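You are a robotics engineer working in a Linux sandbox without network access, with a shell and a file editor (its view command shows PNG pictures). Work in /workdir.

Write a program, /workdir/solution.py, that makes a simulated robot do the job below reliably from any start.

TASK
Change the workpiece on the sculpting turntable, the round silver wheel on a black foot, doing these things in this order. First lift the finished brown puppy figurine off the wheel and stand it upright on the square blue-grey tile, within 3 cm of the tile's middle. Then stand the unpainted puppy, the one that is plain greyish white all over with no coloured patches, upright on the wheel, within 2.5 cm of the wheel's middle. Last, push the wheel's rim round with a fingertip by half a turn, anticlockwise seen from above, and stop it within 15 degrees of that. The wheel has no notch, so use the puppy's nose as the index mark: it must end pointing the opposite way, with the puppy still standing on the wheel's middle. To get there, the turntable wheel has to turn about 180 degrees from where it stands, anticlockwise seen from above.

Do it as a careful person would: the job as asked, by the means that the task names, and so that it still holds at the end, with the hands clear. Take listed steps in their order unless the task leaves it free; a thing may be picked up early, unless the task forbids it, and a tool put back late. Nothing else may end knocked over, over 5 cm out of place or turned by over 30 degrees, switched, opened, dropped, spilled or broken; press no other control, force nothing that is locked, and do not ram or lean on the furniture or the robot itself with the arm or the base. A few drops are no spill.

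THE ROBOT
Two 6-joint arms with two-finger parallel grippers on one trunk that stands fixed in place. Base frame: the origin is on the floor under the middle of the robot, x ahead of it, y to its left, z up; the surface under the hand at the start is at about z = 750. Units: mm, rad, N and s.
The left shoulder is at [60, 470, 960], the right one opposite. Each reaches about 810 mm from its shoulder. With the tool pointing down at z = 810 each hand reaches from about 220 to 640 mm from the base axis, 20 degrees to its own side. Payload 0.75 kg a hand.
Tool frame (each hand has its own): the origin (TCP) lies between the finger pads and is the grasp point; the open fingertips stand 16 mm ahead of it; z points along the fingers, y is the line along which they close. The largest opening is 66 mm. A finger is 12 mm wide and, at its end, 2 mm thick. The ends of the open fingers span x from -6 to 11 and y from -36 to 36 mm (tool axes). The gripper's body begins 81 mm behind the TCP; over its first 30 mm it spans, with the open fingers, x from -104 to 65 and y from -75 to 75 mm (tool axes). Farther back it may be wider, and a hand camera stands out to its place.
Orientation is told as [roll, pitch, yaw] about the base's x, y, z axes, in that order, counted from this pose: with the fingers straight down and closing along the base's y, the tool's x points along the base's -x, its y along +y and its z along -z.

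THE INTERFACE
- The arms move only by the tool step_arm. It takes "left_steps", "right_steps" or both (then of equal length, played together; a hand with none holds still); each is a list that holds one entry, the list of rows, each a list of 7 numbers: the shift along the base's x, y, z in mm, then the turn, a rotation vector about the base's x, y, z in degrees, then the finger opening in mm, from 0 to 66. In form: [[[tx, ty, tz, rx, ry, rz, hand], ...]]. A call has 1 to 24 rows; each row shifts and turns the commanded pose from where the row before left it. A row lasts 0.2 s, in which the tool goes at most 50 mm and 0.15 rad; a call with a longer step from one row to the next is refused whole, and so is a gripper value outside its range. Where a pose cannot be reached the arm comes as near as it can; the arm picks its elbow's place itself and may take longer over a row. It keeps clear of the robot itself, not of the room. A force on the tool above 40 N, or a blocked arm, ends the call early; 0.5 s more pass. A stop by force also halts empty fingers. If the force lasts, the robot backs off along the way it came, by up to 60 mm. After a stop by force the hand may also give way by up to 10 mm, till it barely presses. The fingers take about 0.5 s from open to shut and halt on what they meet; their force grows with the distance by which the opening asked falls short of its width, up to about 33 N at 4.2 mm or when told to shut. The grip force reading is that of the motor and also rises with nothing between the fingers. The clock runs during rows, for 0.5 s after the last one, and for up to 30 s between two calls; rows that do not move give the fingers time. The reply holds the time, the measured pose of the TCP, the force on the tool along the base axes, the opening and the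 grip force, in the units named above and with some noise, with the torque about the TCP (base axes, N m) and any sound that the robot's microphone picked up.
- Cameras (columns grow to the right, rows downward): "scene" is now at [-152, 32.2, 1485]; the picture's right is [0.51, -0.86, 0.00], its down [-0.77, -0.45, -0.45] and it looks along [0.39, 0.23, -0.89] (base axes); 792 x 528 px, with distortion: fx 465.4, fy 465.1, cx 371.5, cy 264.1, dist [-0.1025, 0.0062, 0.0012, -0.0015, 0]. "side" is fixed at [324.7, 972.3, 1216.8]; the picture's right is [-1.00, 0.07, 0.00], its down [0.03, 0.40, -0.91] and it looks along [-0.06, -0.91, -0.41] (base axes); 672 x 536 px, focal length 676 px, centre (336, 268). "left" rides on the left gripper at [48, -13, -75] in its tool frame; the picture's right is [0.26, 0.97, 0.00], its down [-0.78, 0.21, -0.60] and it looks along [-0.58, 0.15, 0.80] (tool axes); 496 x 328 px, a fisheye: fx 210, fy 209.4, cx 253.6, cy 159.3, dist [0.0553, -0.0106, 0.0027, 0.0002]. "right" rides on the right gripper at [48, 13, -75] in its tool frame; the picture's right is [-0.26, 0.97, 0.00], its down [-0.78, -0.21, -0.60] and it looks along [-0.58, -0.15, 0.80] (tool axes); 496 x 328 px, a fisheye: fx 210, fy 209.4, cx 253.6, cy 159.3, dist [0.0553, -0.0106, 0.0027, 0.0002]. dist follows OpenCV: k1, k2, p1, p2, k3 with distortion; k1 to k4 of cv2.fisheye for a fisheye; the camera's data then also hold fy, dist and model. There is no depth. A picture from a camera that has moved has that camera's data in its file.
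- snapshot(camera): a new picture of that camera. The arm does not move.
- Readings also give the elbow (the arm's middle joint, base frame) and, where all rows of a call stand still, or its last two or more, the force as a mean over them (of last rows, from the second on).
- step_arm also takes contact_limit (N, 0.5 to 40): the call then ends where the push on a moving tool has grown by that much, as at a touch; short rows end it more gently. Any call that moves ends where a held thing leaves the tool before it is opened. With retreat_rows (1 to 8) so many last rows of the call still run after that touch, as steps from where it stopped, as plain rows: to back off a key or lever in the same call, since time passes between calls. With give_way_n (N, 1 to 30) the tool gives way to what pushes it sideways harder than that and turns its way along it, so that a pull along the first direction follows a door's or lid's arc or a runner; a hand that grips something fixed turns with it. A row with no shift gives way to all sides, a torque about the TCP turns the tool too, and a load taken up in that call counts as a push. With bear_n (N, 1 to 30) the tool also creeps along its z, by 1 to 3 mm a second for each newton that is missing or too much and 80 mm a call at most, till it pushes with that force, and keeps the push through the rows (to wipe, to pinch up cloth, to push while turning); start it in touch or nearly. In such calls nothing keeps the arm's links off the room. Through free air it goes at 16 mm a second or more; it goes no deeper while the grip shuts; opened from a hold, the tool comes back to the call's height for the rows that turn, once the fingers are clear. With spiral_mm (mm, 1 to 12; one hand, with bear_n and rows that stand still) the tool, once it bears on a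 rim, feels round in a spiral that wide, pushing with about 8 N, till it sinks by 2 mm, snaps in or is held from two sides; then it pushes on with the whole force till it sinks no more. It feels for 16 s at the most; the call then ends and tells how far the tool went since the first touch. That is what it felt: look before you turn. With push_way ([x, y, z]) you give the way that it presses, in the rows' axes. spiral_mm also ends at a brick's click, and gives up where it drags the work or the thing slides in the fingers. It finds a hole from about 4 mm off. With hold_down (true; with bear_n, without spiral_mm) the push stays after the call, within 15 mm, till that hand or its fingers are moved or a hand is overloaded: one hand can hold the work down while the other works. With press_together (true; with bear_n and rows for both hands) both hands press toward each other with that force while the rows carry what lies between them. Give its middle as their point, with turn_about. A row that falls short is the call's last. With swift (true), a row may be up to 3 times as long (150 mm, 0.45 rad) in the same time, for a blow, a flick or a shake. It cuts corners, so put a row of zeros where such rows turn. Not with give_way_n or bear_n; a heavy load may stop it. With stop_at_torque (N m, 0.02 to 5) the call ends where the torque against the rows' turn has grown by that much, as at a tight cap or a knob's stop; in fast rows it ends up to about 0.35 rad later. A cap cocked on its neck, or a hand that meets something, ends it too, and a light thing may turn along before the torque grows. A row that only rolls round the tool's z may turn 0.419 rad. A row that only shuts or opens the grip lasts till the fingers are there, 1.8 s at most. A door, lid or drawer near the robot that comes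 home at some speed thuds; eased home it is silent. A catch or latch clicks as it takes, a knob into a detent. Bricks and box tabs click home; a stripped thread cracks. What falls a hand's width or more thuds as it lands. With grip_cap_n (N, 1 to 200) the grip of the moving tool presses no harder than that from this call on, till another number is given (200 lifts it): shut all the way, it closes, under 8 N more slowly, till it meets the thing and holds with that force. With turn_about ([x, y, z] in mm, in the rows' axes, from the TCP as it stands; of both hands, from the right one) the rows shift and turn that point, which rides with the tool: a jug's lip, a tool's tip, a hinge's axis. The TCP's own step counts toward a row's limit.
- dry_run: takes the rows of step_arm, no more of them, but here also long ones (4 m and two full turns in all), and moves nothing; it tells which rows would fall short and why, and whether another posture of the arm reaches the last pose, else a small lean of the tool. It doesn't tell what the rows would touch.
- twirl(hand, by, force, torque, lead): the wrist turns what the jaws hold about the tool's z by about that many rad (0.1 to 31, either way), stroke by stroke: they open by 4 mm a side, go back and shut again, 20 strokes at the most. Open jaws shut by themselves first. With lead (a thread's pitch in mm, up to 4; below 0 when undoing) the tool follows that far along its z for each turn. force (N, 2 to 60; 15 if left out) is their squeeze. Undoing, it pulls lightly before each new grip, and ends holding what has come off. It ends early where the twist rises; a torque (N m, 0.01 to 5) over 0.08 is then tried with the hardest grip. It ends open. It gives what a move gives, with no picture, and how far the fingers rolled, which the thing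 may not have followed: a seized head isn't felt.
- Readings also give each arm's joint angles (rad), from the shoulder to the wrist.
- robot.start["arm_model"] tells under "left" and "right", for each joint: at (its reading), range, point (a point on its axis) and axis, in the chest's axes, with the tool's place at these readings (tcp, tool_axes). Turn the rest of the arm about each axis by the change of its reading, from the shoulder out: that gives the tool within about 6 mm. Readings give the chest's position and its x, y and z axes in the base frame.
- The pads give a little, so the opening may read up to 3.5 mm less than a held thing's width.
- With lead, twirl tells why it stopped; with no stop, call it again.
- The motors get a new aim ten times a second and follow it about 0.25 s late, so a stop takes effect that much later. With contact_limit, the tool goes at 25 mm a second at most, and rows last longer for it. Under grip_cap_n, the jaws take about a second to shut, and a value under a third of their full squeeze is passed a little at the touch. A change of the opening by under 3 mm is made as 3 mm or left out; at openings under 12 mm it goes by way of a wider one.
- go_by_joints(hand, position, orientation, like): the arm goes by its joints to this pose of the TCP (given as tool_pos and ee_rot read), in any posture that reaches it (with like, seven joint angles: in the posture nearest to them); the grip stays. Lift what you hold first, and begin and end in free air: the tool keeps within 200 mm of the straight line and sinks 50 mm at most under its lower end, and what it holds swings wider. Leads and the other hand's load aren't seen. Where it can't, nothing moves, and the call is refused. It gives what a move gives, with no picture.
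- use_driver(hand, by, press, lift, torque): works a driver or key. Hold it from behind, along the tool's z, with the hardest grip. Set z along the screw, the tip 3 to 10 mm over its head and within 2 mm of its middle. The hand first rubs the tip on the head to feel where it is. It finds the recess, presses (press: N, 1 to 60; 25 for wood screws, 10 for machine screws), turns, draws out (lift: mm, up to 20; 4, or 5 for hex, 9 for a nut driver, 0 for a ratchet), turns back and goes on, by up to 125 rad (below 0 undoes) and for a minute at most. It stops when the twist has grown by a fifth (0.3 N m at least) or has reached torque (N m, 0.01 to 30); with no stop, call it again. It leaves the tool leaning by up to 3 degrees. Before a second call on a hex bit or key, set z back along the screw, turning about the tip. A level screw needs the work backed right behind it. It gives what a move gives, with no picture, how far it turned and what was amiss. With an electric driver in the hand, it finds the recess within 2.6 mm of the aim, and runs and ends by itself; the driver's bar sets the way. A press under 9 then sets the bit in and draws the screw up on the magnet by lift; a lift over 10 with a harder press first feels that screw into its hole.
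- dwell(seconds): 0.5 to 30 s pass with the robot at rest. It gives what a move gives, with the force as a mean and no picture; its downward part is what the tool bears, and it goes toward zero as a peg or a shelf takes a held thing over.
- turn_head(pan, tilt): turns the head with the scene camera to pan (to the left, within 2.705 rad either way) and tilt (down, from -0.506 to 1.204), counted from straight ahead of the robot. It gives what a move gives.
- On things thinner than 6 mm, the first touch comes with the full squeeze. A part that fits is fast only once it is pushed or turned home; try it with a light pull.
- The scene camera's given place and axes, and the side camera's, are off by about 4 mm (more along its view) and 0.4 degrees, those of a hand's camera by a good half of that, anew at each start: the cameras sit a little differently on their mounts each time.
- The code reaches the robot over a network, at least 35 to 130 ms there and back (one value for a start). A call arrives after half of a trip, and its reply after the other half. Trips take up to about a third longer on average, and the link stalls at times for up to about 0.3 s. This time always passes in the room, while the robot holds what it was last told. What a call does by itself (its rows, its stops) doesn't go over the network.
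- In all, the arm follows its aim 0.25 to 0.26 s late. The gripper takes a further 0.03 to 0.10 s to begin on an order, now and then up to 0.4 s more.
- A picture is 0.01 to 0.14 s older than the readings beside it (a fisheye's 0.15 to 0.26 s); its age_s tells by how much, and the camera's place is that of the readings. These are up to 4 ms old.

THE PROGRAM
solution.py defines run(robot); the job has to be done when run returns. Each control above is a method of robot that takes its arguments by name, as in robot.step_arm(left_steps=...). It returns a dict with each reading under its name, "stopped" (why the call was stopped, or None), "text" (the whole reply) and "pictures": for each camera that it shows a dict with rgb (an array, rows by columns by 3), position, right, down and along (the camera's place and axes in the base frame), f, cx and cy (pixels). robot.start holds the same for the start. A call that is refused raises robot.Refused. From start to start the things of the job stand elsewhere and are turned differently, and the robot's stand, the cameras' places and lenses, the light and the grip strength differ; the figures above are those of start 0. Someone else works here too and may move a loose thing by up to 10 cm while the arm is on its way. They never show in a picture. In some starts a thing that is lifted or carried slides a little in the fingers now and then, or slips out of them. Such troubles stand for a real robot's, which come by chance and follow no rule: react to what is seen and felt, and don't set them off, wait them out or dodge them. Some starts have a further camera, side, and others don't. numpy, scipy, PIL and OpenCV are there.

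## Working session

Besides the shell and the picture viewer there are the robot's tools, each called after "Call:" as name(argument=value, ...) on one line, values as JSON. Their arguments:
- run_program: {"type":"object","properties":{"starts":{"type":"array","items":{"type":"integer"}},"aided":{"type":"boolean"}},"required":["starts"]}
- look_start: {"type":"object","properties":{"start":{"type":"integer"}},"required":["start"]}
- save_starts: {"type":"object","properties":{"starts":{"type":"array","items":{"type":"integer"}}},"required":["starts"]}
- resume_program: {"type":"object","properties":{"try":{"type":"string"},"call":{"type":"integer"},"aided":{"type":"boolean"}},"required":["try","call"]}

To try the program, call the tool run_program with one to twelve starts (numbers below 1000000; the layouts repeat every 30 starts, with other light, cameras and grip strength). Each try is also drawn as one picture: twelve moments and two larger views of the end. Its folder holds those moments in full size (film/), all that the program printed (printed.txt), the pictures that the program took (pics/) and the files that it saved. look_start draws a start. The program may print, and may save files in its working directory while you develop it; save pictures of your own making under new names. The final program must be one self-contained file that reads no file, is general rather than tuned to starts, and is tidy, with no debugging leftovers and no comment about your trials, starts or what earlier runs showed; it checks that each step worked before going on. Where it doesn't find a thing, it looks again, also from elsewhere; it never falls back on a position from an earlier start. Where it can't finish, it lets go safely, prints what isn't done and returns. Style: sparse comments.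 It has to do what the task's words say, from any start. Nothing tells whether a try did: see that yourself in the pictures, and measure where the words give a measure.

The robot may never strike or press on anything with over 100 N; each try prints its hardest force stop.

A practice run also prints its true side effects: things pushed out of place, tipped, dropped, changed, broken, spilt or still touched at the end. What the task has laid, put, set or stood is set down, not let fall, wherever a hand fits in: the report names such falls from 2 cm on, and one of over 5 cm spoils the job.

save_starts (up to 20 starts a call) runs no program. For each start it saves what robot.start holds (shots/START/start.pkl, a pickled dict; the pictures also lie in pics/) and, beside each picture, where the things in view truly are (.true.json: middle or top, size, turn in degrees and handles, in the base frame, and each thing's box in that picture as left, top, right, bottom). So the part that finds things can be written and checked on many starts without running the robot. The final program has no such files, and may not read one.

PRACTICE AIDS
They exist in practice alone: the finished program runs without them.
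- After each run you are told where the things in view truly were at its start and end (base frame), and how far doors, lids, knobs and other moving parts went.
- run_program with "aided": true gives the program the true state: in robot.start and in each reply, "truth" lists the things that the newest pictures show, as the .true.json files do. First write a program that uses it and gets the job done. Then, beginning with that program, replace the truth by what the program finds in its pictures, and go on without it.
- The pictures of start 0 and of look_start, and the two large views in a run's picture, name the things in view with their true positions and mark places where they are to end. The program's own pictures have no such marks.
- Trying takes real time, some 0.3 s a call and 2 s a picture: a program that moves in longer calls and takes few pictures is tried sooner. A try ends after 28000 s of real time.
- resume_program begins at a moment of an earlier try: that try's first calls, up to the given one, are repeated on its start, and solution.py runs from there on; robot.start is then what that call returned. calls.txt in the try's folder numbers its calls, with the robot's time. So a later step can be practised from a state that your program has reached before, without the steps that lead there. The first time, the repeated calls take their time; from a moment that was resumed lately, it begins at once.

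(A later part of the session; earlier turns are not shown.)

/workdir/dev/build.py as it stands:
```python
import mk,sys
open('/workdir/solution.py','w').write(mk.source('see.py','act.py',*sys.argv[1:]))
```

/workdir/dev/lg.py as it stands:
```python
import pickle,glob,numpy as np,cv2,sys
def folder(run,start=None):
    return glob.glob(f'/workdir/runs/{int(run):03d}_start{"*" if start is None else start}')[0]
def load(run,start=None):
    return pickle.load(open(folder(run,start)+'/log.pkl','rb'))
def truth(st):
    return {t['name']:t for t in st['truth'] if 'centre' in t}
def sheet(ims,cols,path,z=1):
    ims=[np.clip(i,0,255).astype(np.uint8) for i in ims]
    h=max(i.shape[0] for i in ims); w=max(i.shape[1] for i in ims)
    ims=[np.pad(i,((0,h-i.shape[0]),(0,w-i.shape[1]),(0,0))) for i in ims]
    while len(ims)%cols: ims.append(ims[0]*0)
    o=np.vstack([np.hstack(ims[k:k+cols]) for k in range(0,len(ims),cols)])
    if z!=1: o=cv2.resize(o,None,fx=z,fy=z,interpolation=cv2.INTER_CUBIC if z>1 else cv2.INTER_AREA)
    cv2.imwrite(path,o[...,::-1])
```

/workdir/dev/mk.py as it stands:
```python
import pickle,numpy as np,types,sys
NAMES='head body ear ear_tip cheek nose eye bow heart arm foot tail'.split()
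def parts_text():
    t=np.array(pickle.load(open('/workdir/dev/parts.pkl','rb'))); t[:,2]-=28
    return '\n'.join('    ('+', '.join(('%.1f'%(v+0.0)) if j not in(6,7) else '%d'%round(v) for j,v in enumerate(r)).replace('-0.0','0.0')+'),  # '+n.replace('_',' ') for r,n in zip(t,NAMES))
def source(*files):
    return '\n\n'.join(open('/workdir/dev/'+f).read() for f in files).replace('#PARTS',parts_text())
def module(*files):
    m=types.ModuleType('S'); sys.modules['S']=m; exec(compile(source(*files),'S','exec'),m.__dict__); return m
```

View /workdir/dev/a.png

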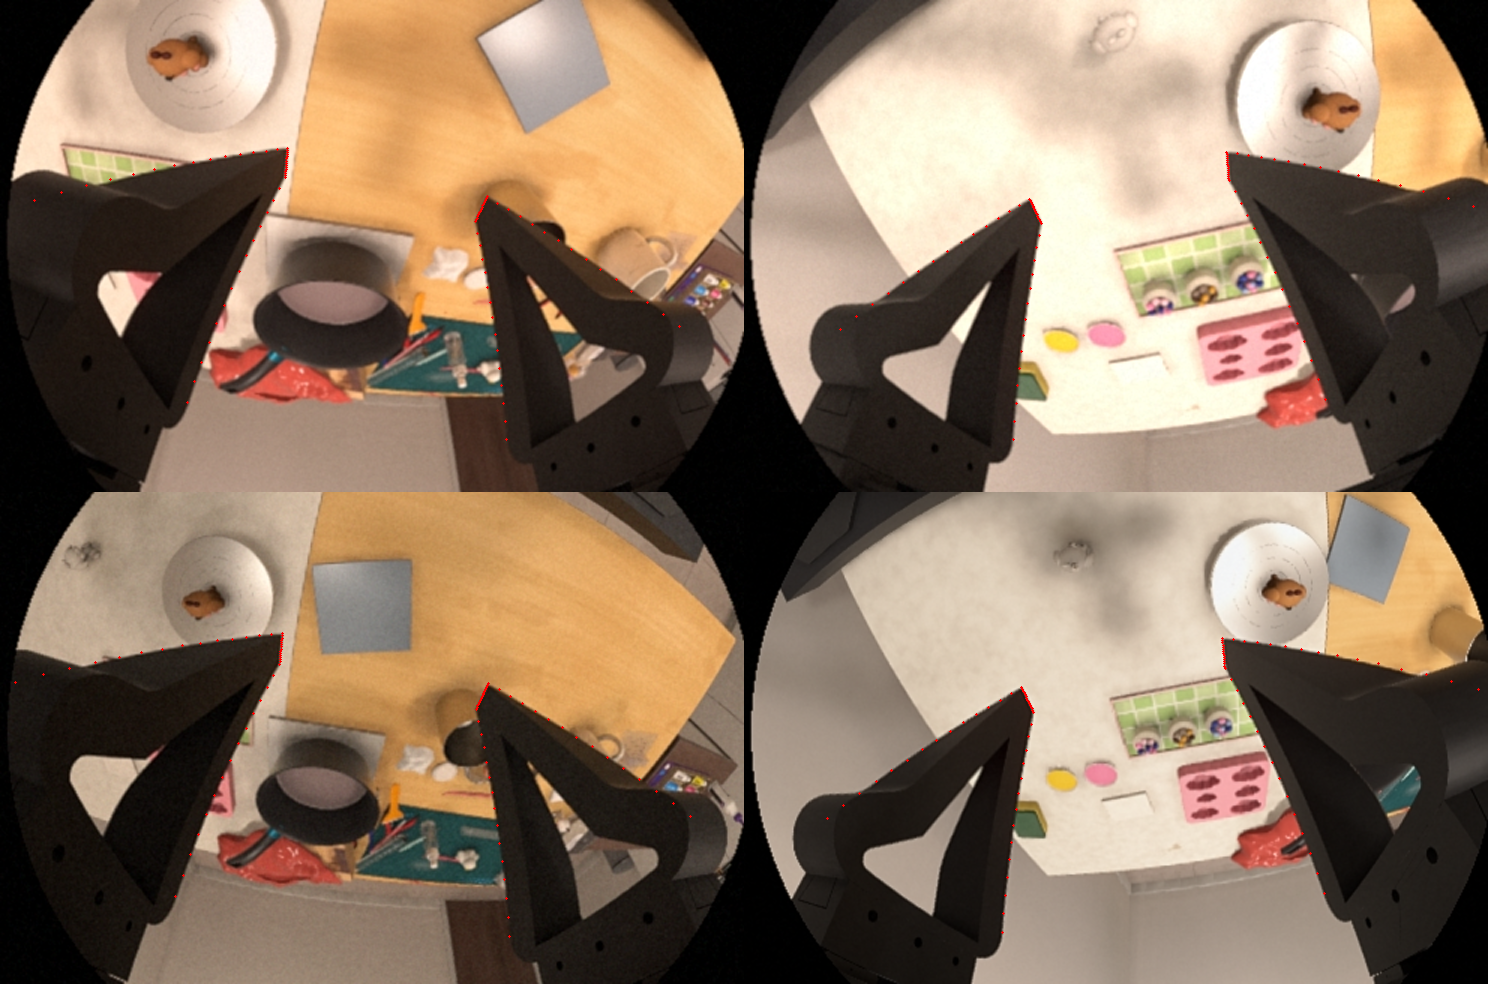

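```bash
cd /workdir/dev; wc -l see.py act.py dbg.py build.py lg.py; cat see.py
```

```text
  495 see.py
  543 act.py
   68 dbg.py
    2 build.py
   15 lg.py
 1123 total
"""Swap the puppy figurine on the sculpting turntable and push the wheel round by half a turn."""
from copy import copy
from dataclasses import dataclass

import cv2
import numpy as np
from scipy.optimize import least_squares
from scipy.spatial.transform import Rotation

# Lengths are in mm and angles in degrees, in the base frame; joint angles are in rad.
TABLE_Z = 750.0
TILE_Z, TILE_HALF = TABLE_Z + 6, 60.0
WHEEL_Z, WHEEL_R, GROOVES = TABLE_Z + 41, 75.0, (20.0, 35.0, 50.0)
STAND_X, STAND_Z = 190.0, 836.0  # front edge and top of the robot's own stand
WORK_MIDDLE, WORK_HALF = np.array([420.0, 0.0]), (260.0, 560.0)
UP = np.array([0.0, 0.0, 1.0])

# The figurine as ellipsoids (x: nose, y: ears, z: up, from a point 28 mm above its foot):
# middle, half axes, roll, yaw, log shade of the brown one. Parts off the middle come in pairs.
PUPPY_PARTS = [
#PARTS
]
PUPPY_FOOT, PUPPY_RADIUS = -28.0, 32.0
BROWN, WHITE = "brown puppy", "unpainted puppy"
USUAL_LIGHT = {BROWN: np.float32([-0.8, 0.7, 0.1, 0.1, 0.35, -0.5, 0, 0, -0.3, 0, 0, -0.6]),
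               WHITE: np.float32([-0.35, 0, 0.1, 0.1, 0.25, -0.6, 0, 0, -0.4, 0, 0, -0.6])}
SURE = {BROWN: 0.72, WHITE: 0.58}
LIKELY = {BROWN: 0.6, WHITE: 0.45}

# The arm. Points of the hand are in the tool frame, the corners of a finger from its inner face.
DOWN = np.diag([-1.0, 1.0, -1.0])
JOINTS = [0, 1, 3, 4, 5, 6]
LIKELY_OFFSETS = np.radians([1.2, 1.2, 1.2, 3, 3, 3])
WRIST, REACH = 200.0, 578.0
SHOULDER_PLAY = 26.0  # how far the aim can reverse up or down before the hand follows
OPEN, AJAR, EMPTY, GRIP_N = 66.0, 54.0, 12.0, 18.0
FINGER = np.array([(-23.2, 5.5, -50), (0.2, -1, 14), (9.6, -0.4, 15.3), (20.6, 29.3, -45)])
PAD, FINGERTIP = np.array([3.0, 0.0, -1.0]), np.array([9.0, 0.0, 16.0])
BETWEEN_FINGERS = np.array([(x, y, z) for x in (-32, 32) for y in (-22, 22) for z in (-22, 55)])
HAND_BODY = np.array([(x, y, z) for x in (-104, -60, -20, 20, 65) for y in (-75, -37, 0, 37, 75) for z in (-81, -111)])

CLUTTER_Z, CLEAR_Z, CARRY_Z, HOVER = TABLE_Z + 130, WHEEL_Z + 105, WHEEL_Z + 68, 65.0
WHEEL_VIEWS = [(0, 20, 110), (-45, 25, 70), (-85, 25, 70), (0, 10, 70), (85, 25, 70), (45, 25, 70), (0, 35, 70)]
HALF_TURN, LONGEST_STROKE, STROKE_LAG, RIM_PATH_R = 180.0, 70.0, 4.0, WHEEL_R - 8


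def turn(axis, degrees):
    return Rotation.from_euler(axis, degrees, degrees=True).as_matrix()


def rotation(vector):
    return cv2.Rodrigues(np.radians(np.asarray(vector, float)))[0]


def rotation_vector(matrix):
    return Rotation.from_matrix(matrix).as_rotvec(degrees=True)


def wrap(degrees):
    return (degrees + 180) % 360 - 180


def bearing(v):
    return float(np.degrees(np.arctan2(v[1], v[0])))


def direction(degrees):
    a = np.radians(degrees)
    return np.stack([np.cos(a), np.sin(a), np.zeros_like(a)], -1)


def unit(v):
    return v / np.linalg.norm(v, axis=-1, keepdims=True)


def apart(a, b):
    return float(np.hypot(a[0] - b[0], a[1] - b[1]))


def blur(image, sigma):
    return cv2.GaussianBlur(image, (0, 0), sigma)


def disc(radius):
    n = 2 * int(round(radius)) + 1
    return cv2.getStructuringElement(cv2.MORPH_ELLIPSE, (n, n))


def correlate(image, kernel):
    return cv2.filter2D(image, -1, np.float32(kernel), borderType=cv2.BORDER_CONSTANT)


def peak(score):
    return np.unravel_index(np.argmax(score), score.shape)


@dataclass
class Pose:
    origin: np.ndarray
    axes: np.ndarray

    def __matmul__(self, other):
        return Pose(self.at(other.origin), self.axes @ other.axes)

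    def at(self, points):
        return self.origin + points @ self.axes.T

    def inverse(self):
        return Pose(-self.origin @ self.axes, self.axes.T)

    def to(self, other):
        """The step (shift and rotation vector) that leads to the other pose."""
        return np.r_[other.origin - self.origin, rotation_vector(other.axes @ self.axes.T)]

    def moved(self, step):
        return Pose(self.origin + step[:3], rotation(step[3:]) @ self.axes)

    def shifted(self, shift):
        return Pose(self.origin + shift, self.axes)

    def backed(self, distance):
        return self.shifted(-distance * self.axes[:, 2])

    @property
    def heading(self):
        return bearing(self.axes[:, 0])

    @property
    def tilt(self):
        return float(np.degrees(np.arccos(np.clip(self.axes[2, 2], -1, 1))))


def pose_of(origin, axes):
    return Pose(np.array(origin, float), Rotation.from_matrix(np.transpose(axes)).as_matrix())


def camera_pose(data):
    return pose_of(data["position"], [data["right"], data["down"], data["along"]])


class Picture:
    """A picture with its camera; `clear` marks the pixels that the robot's black parts do not hide."""

    def __init__(self, data, camera=None):
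        self.rgb = np.float32(data["rgb"])
        self.log = np.log(self.rgb[..., 1] + 25)
        camera = camera or camera_pose(data)
        self.position, self.axes = camera.origin, camera.axes
        self.focal = np.array([data["f"], data.get("fy", data["f"])])
        self.centre = np.array([data["cx"], data["cy"]])
        self.lens = np.array(data.get("dist", np.zeros(5)), float)
        self.fisheye = data.get("model") == "fisheye"
        self.clear = 1 - np.float32(self._black_parts())
        self.tint = tint(blur(self.rgb, 1))
        self.grey = np.clip(np.percentile(self.tint[self.clear > 0, 0], 80), -0.35, 0)

    def _black_parts(self):
        bright = blur(self.rgb, 1).max(-1)
        dark = np.uint8(bright < 0.3 * np.percentile(bright, 90))
        _, labels, stats, _ = cv2.connectedComponentsWithStats(cv2.morphologyEx(dark, cv2.MORPH_OPEN, disc(2)))
        large = stats[:, cv2.CC_STAT_AREA] > 1500
        large[0] = False
        return cv2.dilate(np.uint8(large[labels]), disc(3))

    def project(self, points):
        q, k = (points - self.position) @ self.axes, self.lens
        if self.fisheye:
            r = np.hypot(q[..., 0], q[..., 1]) + 1e-9
            t = np.arctan2(r, q[..., 2])
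            flat = q[..., :2] * (t * np.polyval([*k[3::-1], 1], t * t) / r)[..., None]
        else:
            x, y = np.moveaxis(np.clip(q[..., :2] / np.maximum(q[..., 2:], 1), -1.4, 1.4), -1, 0)
            r2 = x * x + y * y
            g = 1 + r2 * (k[0] + r2 * (k[1] + r2 * k[4]))
            flat = np.stack([x * g + 2 * k[2] * x * y + k[3] * (r2 + 2 * x * x),
                             y * g + 2 * k[3] * x * y + k[2] * (r2 + 2 * y * y)], -1)
        return flat * self.focal + self.centre

    def sample(self, image, points):
        """The image's values at a grid of points in space, and which of them are in plain view."""
        uv = np.float32(self.project(points))
        values = cv2.remap(image, uv, None, cv2.INTER_CUBIC, borderMode=cv2.BORDER_REPLICATE)
        seen = cv2.remap(self.clear, uv, None, cv2.INTER_LINEAR) > 0.99
        if self.position[2] > STAND_Z:
            share = (STAND_Z - points[..., 2]) / (self.position[2] - points[..., 2])
            seen &= points[..., 0] + share * (self.position[0] - points[..., 0]) > STAND_X
        return values, np.float32(seen)

    def masked(self, points, clear=0):
        """The picture with the outline of these points marked as hidden, or as clear."""
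        hull = cv2.convexHull(np.int32(np.round(self.project(points))))
        other = copy(self)
        other.clear = cv2.polylines(cv2.fillConvexPoly(self.clear.copy(), hull, clear), [hull], True, clear, 5)
        return other

    def mm_per_pixel(self, point):
        return np.linalg.norm(point - self.position) / self.focal[0]


def level_grid(middle, z, half, step):
    x, y = (np.arange(-(h // step), h // step + 1) * step for h in np.broadcast_to(half, 2))
    x, y = np.meshgrid(middle[0] + x, middle[1] + y, indexing="ij")
    return np.dstack([x, y, np.full_like(x, z, float)])


def tint(rgb):
    """Log blue and log green against red."""
    return np.log((rgb[..., [2, 1]] + 4).clip(1) / (rgb[..., :1] + 4).clip(1))


def finger_outlines(opening):
    """Points along the edges of the two fingers, in the tool frame."""
    corners = FINGER + [0, opening / 2, 0]
    edges = np.linspace(corners[:-1], corners[1:], 13, axis=1)
    return np.array([edges, edges * [1, -1, 1]])


def fit_mount(data, mount, opening):
    """The hand camera's pose in the tool frame, shifted until the fingers' edges lie where it shows them."""
    picture = Picture(data, mount)
    bright = picture.rgb.max(-1)
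    image = blur(np.minimum(bright / np.percentile(bright, 90), 0.6), 0.8)
    edges = finger_outlines(opening)[:, :, 3:-2]
    across = 0.7 * unit(np.cross(np.gradient(edges, axis=2), edges - mount.origin))
    across[1] *= -1
    shift = np.zeros(3)
    for step in (1.0, 0.25):
        shifts = shift + step * (np.indices((17, 17, 17)).reshape(3, -1).T - 8)
        sides = (picture.project((edges + side * across).reshape(-1, 3) - shifts[:, None]) for side in (1, -1))
        outer, inner = (cv2.remap(image, np.float32(uv), None, cv2.INTER_LINEAR) for uv in sides)
        shift = shifts[np.argmax((outer - inner).sum(1))]
    return mount.shifted(shift)


def find_tile(picture, near=None):
    """The middle of the bluest grey patch if that is a square of the tile's size, else None."""
    step = 2.0
    grid = level_grid(WORK_MIDDLE, TILE_Z, WORK_HALF, step) if near is None else level_grid(near, TILE_Z, 220, step)
    tints, seen = picture.sample(picture.tint, grid)
    blue, green = np.moveaxis(blur(tints, 0.8), -1, 0)
    grey = (np.abs(blue) < 0.45) & (np.abs(green - blue / 2) < 0.1) & (seen > 0)
    bluest = cv2.erode(np.float32(np.where(grey, blue, -9)), disc(12 / step)).max()
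    pull = 0 if near is None else 0.3 * np.linalg.norm(grid[..., :2] - near[:2], axis=-1)
    offsets = level_grid((0, 0), 0, 104, step)
    fits = []
    for angle in range(0, 90, 3):
        out = np.abs(offsets @ turn("z", angle)).max(-1) - TILE_HALF
        kernel = np.where(out < 0, 1.0, np.where(out < 12, -1.0, 0.0))
        for margin in (0.08, 0.15):
            votes = np.where(grey & (blue > bluest - margin), seen, -seen)
            score = correlate(votes, kernel) - pull
            fits.append((score.max(), peak(score), kernel, votes))
    _, at, kernel, votes = max(fits, key=lambda fit: fit[0])
    inside, border = ([correlate(m, part)[at] for m in (votes, seen)] for part in (kernel > 0, kernel < 0))
    if inside[1] < 0.25 * (kernel > 0).sum() or border[1] < 0.25 * (kernel < 0).sum():
        return None
    return grid[at] if inside[0] > 0.45 * inside[1] and border[0] < -0.65 * border[1] else None


def find_wheel(picture, near=None):
    """The middle of the wheel's top from the edge of its rim, or None."""
    step = 1.5
    grid = level_grid(WORK_MIDDLE, WHEEL_Z, WORK_HALF, step) if near is None else level_grid(near, WHEEL_Z, 200, step)
    image, seen = picture.sample(picture.log, grid)
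    gx, gy = np.gradient(blur(image, 0.9))
    weight = seen / (gx * gx + gy * gy + 0.012 ** 2)
    x, y, _ = np.moveaxis(level_grid((0, 0), 0, 84, step), -1, 0)
    ring = np.exp(-0.5 * ((np.hypot(x, y) - WHEEL_R) / 1.5) ** 2)
    ring, twice = ring / ring.sum(), 2 * np.arctan2(y, x)
    score = (correlate((gx * gx - gy * gy) * weight, ring * np.cos(twice))
             + correlate(2 * gx * gy * weight, ring * np.sin(twice)))
    at = peak(score)
    return grid[at] if score[at] > 0.45 else None


def fit_wheel(picture, near):
    """The pose of the wheel's top as a hand camera sees it, from the grooves in it, or None."""
    fine = blur(picture.log, 0.7)
    lines = np.clip(cv2.morphologyEx(fine, cv2.MORPH_BLACKHAT, disc(2)), 0, 0.08)
    lines -= blur(lines, 3)
    radius = np.linalg.norm(level_grid((0, 0), 0, 56, 1.0), axis=-1)
    rings = sum(np.exp(-0.5 * (radius - r) ** 2) for r in GROOVES)
    fits = []
    for z in WHEEL_Z + np.arange(-15, 16, 5):
        grid = level_grid(near, z, 95, 1.0)
        score = correlate(np.multiply(*picture.sample(lines, grid)), rings)
        fits.append((score.max(), grid[peak(score)]))
    start = max(fits, key=lambda fit: fit[0])[1]

    spokes = np.tile(direction(np.arange(0, 360, 4.0)), (len(GROOVES), 1))
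    radii = np.repeat(GROOVES, 90)
    pose = np.r_[start, 0, 0]
    for width in (3.0, 2.0, 1.5):
        across = np.linspace(-width, width, 25)
        points = pose[:3] + (spokes[:, None] * (radii[:, None] + across)[..., None]) @ rotation([*pose[3:], 0]).T
        values, seen = picture.sample(lines, points)
        values = cv2.blur(values, (1, 3))
        best = values.argmax(1)
        used = (seen.min(1) > 0) & (values.max(1) > 0.006) & (best > 0) & (best < 24)
        if used.sum() < 40:
            return None
        rays, wanted = points[np.arange(len(best)), best][used] - picture.position, radii[used]
        weights = np.sqrt(np.minimum(values.max(1)[used] / 0.03, 1))

        def misses(q):
            normal = rotation([*q[3:], 0])[:, 2]
            hits = picture.position + rays * ((q[:3] - picture.position) @ normal / (rays @ normal))[:, None]
            off = (np.linalg.norm(hits - q[:3], axis=1) - wanted) * weights
            return np.r_[off, (q[2] - WHEEL_Z) / 20, q[3:] / 8]

        fit = least_squares(misses, pose, loss="soft_l1", f_scale=0.3)
        pose = fit.x
    agreeing = (np.abs(fit.fun[:-3] / weights) < 0.5).sum()
    return Pose(pose[:3], rotation([*pose[3:], 0])) if agreeing > max(50, 0.6 * used.sum()) else None


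class Figurine:
    """Ray-casts the puppy into terms whose weighted sum gives its look in any soft light."""

    def __init__(self, parts):
        rows = [(p, side) for p in parts for side in ((1, -1) if p[1] else (1,))]
        self.centres = np.float32([(p[0], side * p[1], p[2]) for p, side in rows])
        self.shades = np.float32([p[8] for p, _ in rows])
        axes = np.array([turn("xz", [side * p[6], side * p[7]]) for p, side in rows])
        sizes = np.array([p[3:6] for p, _ in rows])[:, None]
        forms = np.float32((axes / sizes ** 2) @ axes.transpose(0, 2, 1))
        self.square = forms.reshape(-1, 9).T
        self.slope = forms.transpose(1, 0, 2).reshape(3, -1)
        self.linear = np.einsum("kij,kj->ki", forms, self.centres)
        self.constant = (self.linear * self.centres).sum(1)
        ball = np.vstack([direction(np.arange(0, 360, 20)) * np.cos(a) + UP * np.sin(a) for a in np.linspace(-1.5, 1.5, 11)])
        self.skin = (self.centres[:, None] + ball @ (axes * sizes).transpose(0, 2, 1)).reshape(-1, 3)
        self.skin[:, 2] = np.maximum(self.skin[:, 2], PUPPY_FOOT)

    def depth(self, axes):
        """How far the figurine reaches below its origin when it is turned like this."""
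        return -(self.skin @ axes[2]).min()

    def _product(self, a, b):
        return (a[:, :, None] * b[:, None]).reshape(-1, 9) @ self.square

    def _level(self, points):
        return self._product(points, points) - 2 * points @ self.linear.T + self.constant

    def cast(self, eye, rays, pose):
        """The rays that hit, and there: 1, shade, normal, occlusion, direction of the occlusion."""
        axes = np.float32(pose.axes)
        eye, rays = np.float32(pose.inverse().at(eye)), rays @ axes
        points = eye - rays * (rays @ eye)[:, None]
        hit = np.flatnonzero((points ** 2).sum(1) < PUPPY_RADIUS ** 2)
        rays, points = rays[hit], points[hit]
        a, b = self._product(rays, rays), self._product(rays, points) - rays @ self.linear.T
        root = b * b - a * (self._level(points) - 1)
        depths = np.where(root > 0, (-b - np.sqrt(np.abs(root))) / a, np.float32(1e4))
        points = points + rays * depths.min(1)[:, None]
        keep = (depths.min(1) < 1e3) & (points[:, 2] > PUPPY_FOOT - 2)
        hit, points, part = hit[keep], points[keep], depths.argmin(1)[keep]
        own = np.arange(len(hit)), part
        away = (points @ self.slope).reshape(len(hit), len(self.shades), 3) - self.linear
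        away /= np.sqrt(np.einsum("nki,nki->nk", away, away))[..., None]
        normals = away[own]
        close = 1 / np.sqrt(np.maximum(self._level(points), 1))
        cover = np.clip((close - np.einsum("nki,ni->nk", away, normals)) / (1 + close), 0, 1)
        cover *= np.sqrt(cover) * close * close
        cover[own] = 0
        bent = -np.einsum("nk,nki->ni", cover, away)
        return hit, np.column_stack([np.ones(len(hit), np.float32), self.shades[part], normals @ axes.T,
                                     cover.sum(1), bent @ axes.T])


FIGURINE = Figurine(PUPPY_PARTS)
STANDING = [turn("z", yaw) for yaw in range(0, 360, 20)]
LYING = [turn("zyz", [roll, 95, yaw]) for roll in range(0, 360, 45) for yaw in range(0, 360, 24)]


class View:
    """A square cut-out of a picture, seen straight toward a point, for matching a puppy."""

    def __init__(self, picture, puppy, middle, half=38.0, finest=0.7):
        self.eye, self.puppy = picture.position, puppy
        self.softness = 0.8 * picture.mm_per_pixel(middle)
        self.step = max(finest, 0.8 * self.softness)
        along = unit(middle - self.eye)
        down = unit(np.cross(along, picture.axes[:, 0]))
        self.across = np.array([down, np.cross(down, along)])
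        self.offsets = level_grid((0, 0), 0, half, self.step)[..., :2]
        self.points = middle + self.offsets @ self.across
        self.rays = np.float32(unit(self.points - self.eye).reshape(-1, 3))
        image, self.seen = picture.sample(picture.log, self.points)
        self.detail = self.band(image, self.seen, 0)[..., 0]

    def band(self, layers, seen, softness=1):
        """Keeps the detail between the camera's blur and 4 mm."""
        seen = np.atleast_3d(seen)
        layers = np.atleast_3d(blur(layers, np.hypot(0.8, softness * self.softness / self.step)))
        mean, share = (np.atleast_3d(blur(a, 4 / self.step)) for a in (layers * seen, seen))
        return (layers - mean / (share + 1e-3)) * seen

    def terms(self, pose):
        """Nine terms for the figurine, two for the slope of the background and one for the shadow."""
        out = np.zeros((len(self.rays), 12), np.float32)
        out[:, 9:11] = self.offsets.reshape(-1, 2) / 30
        floor = pose.origin[2] - FIGURINE.depth(pose.axes)
        ground = self.rays * (np.float32(floor - self.eye[2]) / np.minimum(self.rays[:, 2:], -0.05))
        for centre in pose.at(FIGURINE.centres[:2]):
            v = np.float32(centre - self.eye) - ground
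            d2 = np.einsum("ni,ni->n", v, v) + 1
            out[:, 11] += 170 * v[:, 2] / (d2 * np.sqrt(d2))
        hit, values = FIGURINE.cast(self.eye, self.rays, pose)
        out[hit] = 0
        out[hit, :9] = values
        out[:, 1] *= self.puppy == BROWN
        return out.reshape(*self.seen.shape, 12)

    def explain(self, pose):
        """Fits the light near the figurine: weights, their terms, what is left and where it counts."""
        terms = self.terms(pose)
        zone = cv2.dilate(np.uint8(terms[..., 0]), disc(4 / self.step)) * self.seen > 0
        a, y = self.band(terms, self.seen)[zone], self.detail[zone]
        light = np.float32(np.linalg.solve(a.T @ a + 0.3 * np.eye(12), a.T @ y + 0.3 * USUAL_LIGHT[self.puppy]))
        return light, a, y - a @ light, zone

    def match(self, pose):
        """The share of the detail there that the figurine explains."""
        _, _, rest, zone = self.explain(pose)
        if zone.sum() * self.step ** 2 < 700:
            return 0.0
        return float(1 - (rest ** 2).mean() / ((self.detail[zone] ** 2).mean() + 1e-6))


def resting(pose, eye, level):
    """The pose slid along the line of sight until the figurine rests on that level."""
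    ray = pose.origin - eye
    return Pose(eye + ray * (level + FIGURINE.depth(pose.axes) - eye[2]) / ray[2], pose.axes)


def fit_puppy(picture, puppy, pose, level=None, upright=False, rounds=8):
    """Moves the model until it explains the picture best; gives the match and the pose."""
    for _ in range(rounds):
        view = View(picture, puppy, pose.origin)
        shifts = view.across if level else [*view.across, 3 * unit(pose.origin - view.eye)]
        spins = [UP] if upright else np.eye(3)
        motions = view.step * np.array([[*s, 0, 0, 0] for s in shifts] + [[0, 0, 0, *3.5 * s] for s in spins])
        light, terms, rest, zone = view.explain(pose)
        slopes = np.dstack([(view.terms(pose.moved(m)) - view.terms(pose.moved(-m))) @ light / 2 for m in motions])
        a = np.hstack([view.band(slopes, view.seen)[zone], terms])
        amounts = np.linalg.solve(a.T @ a + 0.01 * np.eye(a.shape[1]), a.T @ rest)[:len(motions)]
        pose = pose.moved(np.clip(amounts, -3, 3) @ motions)
        pose = resting(pose, view.eye, level) if level else pose
        if np.abs(amounts).max() < 0.1:
            break
    return View(picture, puppy, pose.origin).match(pose), pose


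def spot_puppy(picture, puppy, near, reach, attitudes):
    """Places within reach of a point where colour and shading are like the puppy's, best first."""
    middle = near + UP * FIGURINE.depth(attitudes[0])
    spacing = 0.35 * np.linalg.norm(middle - picture.position)
    spots = []
    for cell in level_grid(middle, middle[2], np.add(reach, 0.49 * spacing), spacing).reshape(-1, 3):
        wide, close = (View(picture, puppy, cell, half, 1.6) for half in (34 + 0.7 * spacing, 34))
        rays = wide.points - wide.eye
        places = wide.eye + rays * (middle[2] - wide.eye[2]) / np.minimum(rays[..., 2:], -1)
        tints = picture.sample(picture.tint, wide.points)[0]
        colour, colour_squared = (blur(t, 6 / wide.step) for t in (tints, tints ** 2))
        brown = colour[..., 0] < picture.grey - 0.33
        patchy = np.sqrt((colour_squared - colour ** 2).sum(-1).clip(0)) * (puppy == WHITE)
        allowed = ((np.abs(places - cell)[..., :2] < 0.55 * spacing) & (np.abs(places - middle)[..., :2] < reach)).all(-1)
        allowed &= (blur(wide.seen, 12 / wide.step) > 0.75) & (brown == (puppy == BROWN))
        if not allowed.any():
            continue
        window = np.clip((34 - np.linalg.norm(close.offsets, axis=-1)) / 6, 0, 1)
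        energy = correlate(wide.detail ** 2, window)
        for axes in attitudes:
            model = close.band(close.terms(Pose(cell, axes)) @ USUAL_LIGHT[puppy], np.ones_like(close.seen))[..., 0]
            score = 2 * correlate(wide.detail, model * window) / (energy + (model ** 2 * window).sum())
            score = (score - patchy) * allowed
            at = peak(score)
            spots.append((score[at], Pose(places[at], axes)))
    return sorted(spots, key=lambda spot: -spot[0])


def match_puppy(picture, puppy, near, reach, upright):
    """The best match and pose of a puppy that stands or lies on the level of a point, within reach of it."""
    tried, fits = [], [(0.0, None)]
    for score, pose in spot_puppy(picture, puppy, near, reach, STANDING if upright else LYING):
        steps = [other.to(pose) for other in tried]
        if score > 0.15 and all(np.linalg.norm(s[:3]) > 20 or np.linalg.norm(s[3:]) > 35 for s in steps):
            tried.append(pose)
            match, pose = fit_puppy(picture, puppy, pose, near[2], upright, rounds=4)
            fits.append((match + 0.5 * score, pose))
        if len(tried) == 8:
            break
    _, pose = max(fits, key=lambda fit: fit[0])
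    return (0.0, None) if pose is None else fit_puppy(picture, puppy, pose, near[2], upright)
```

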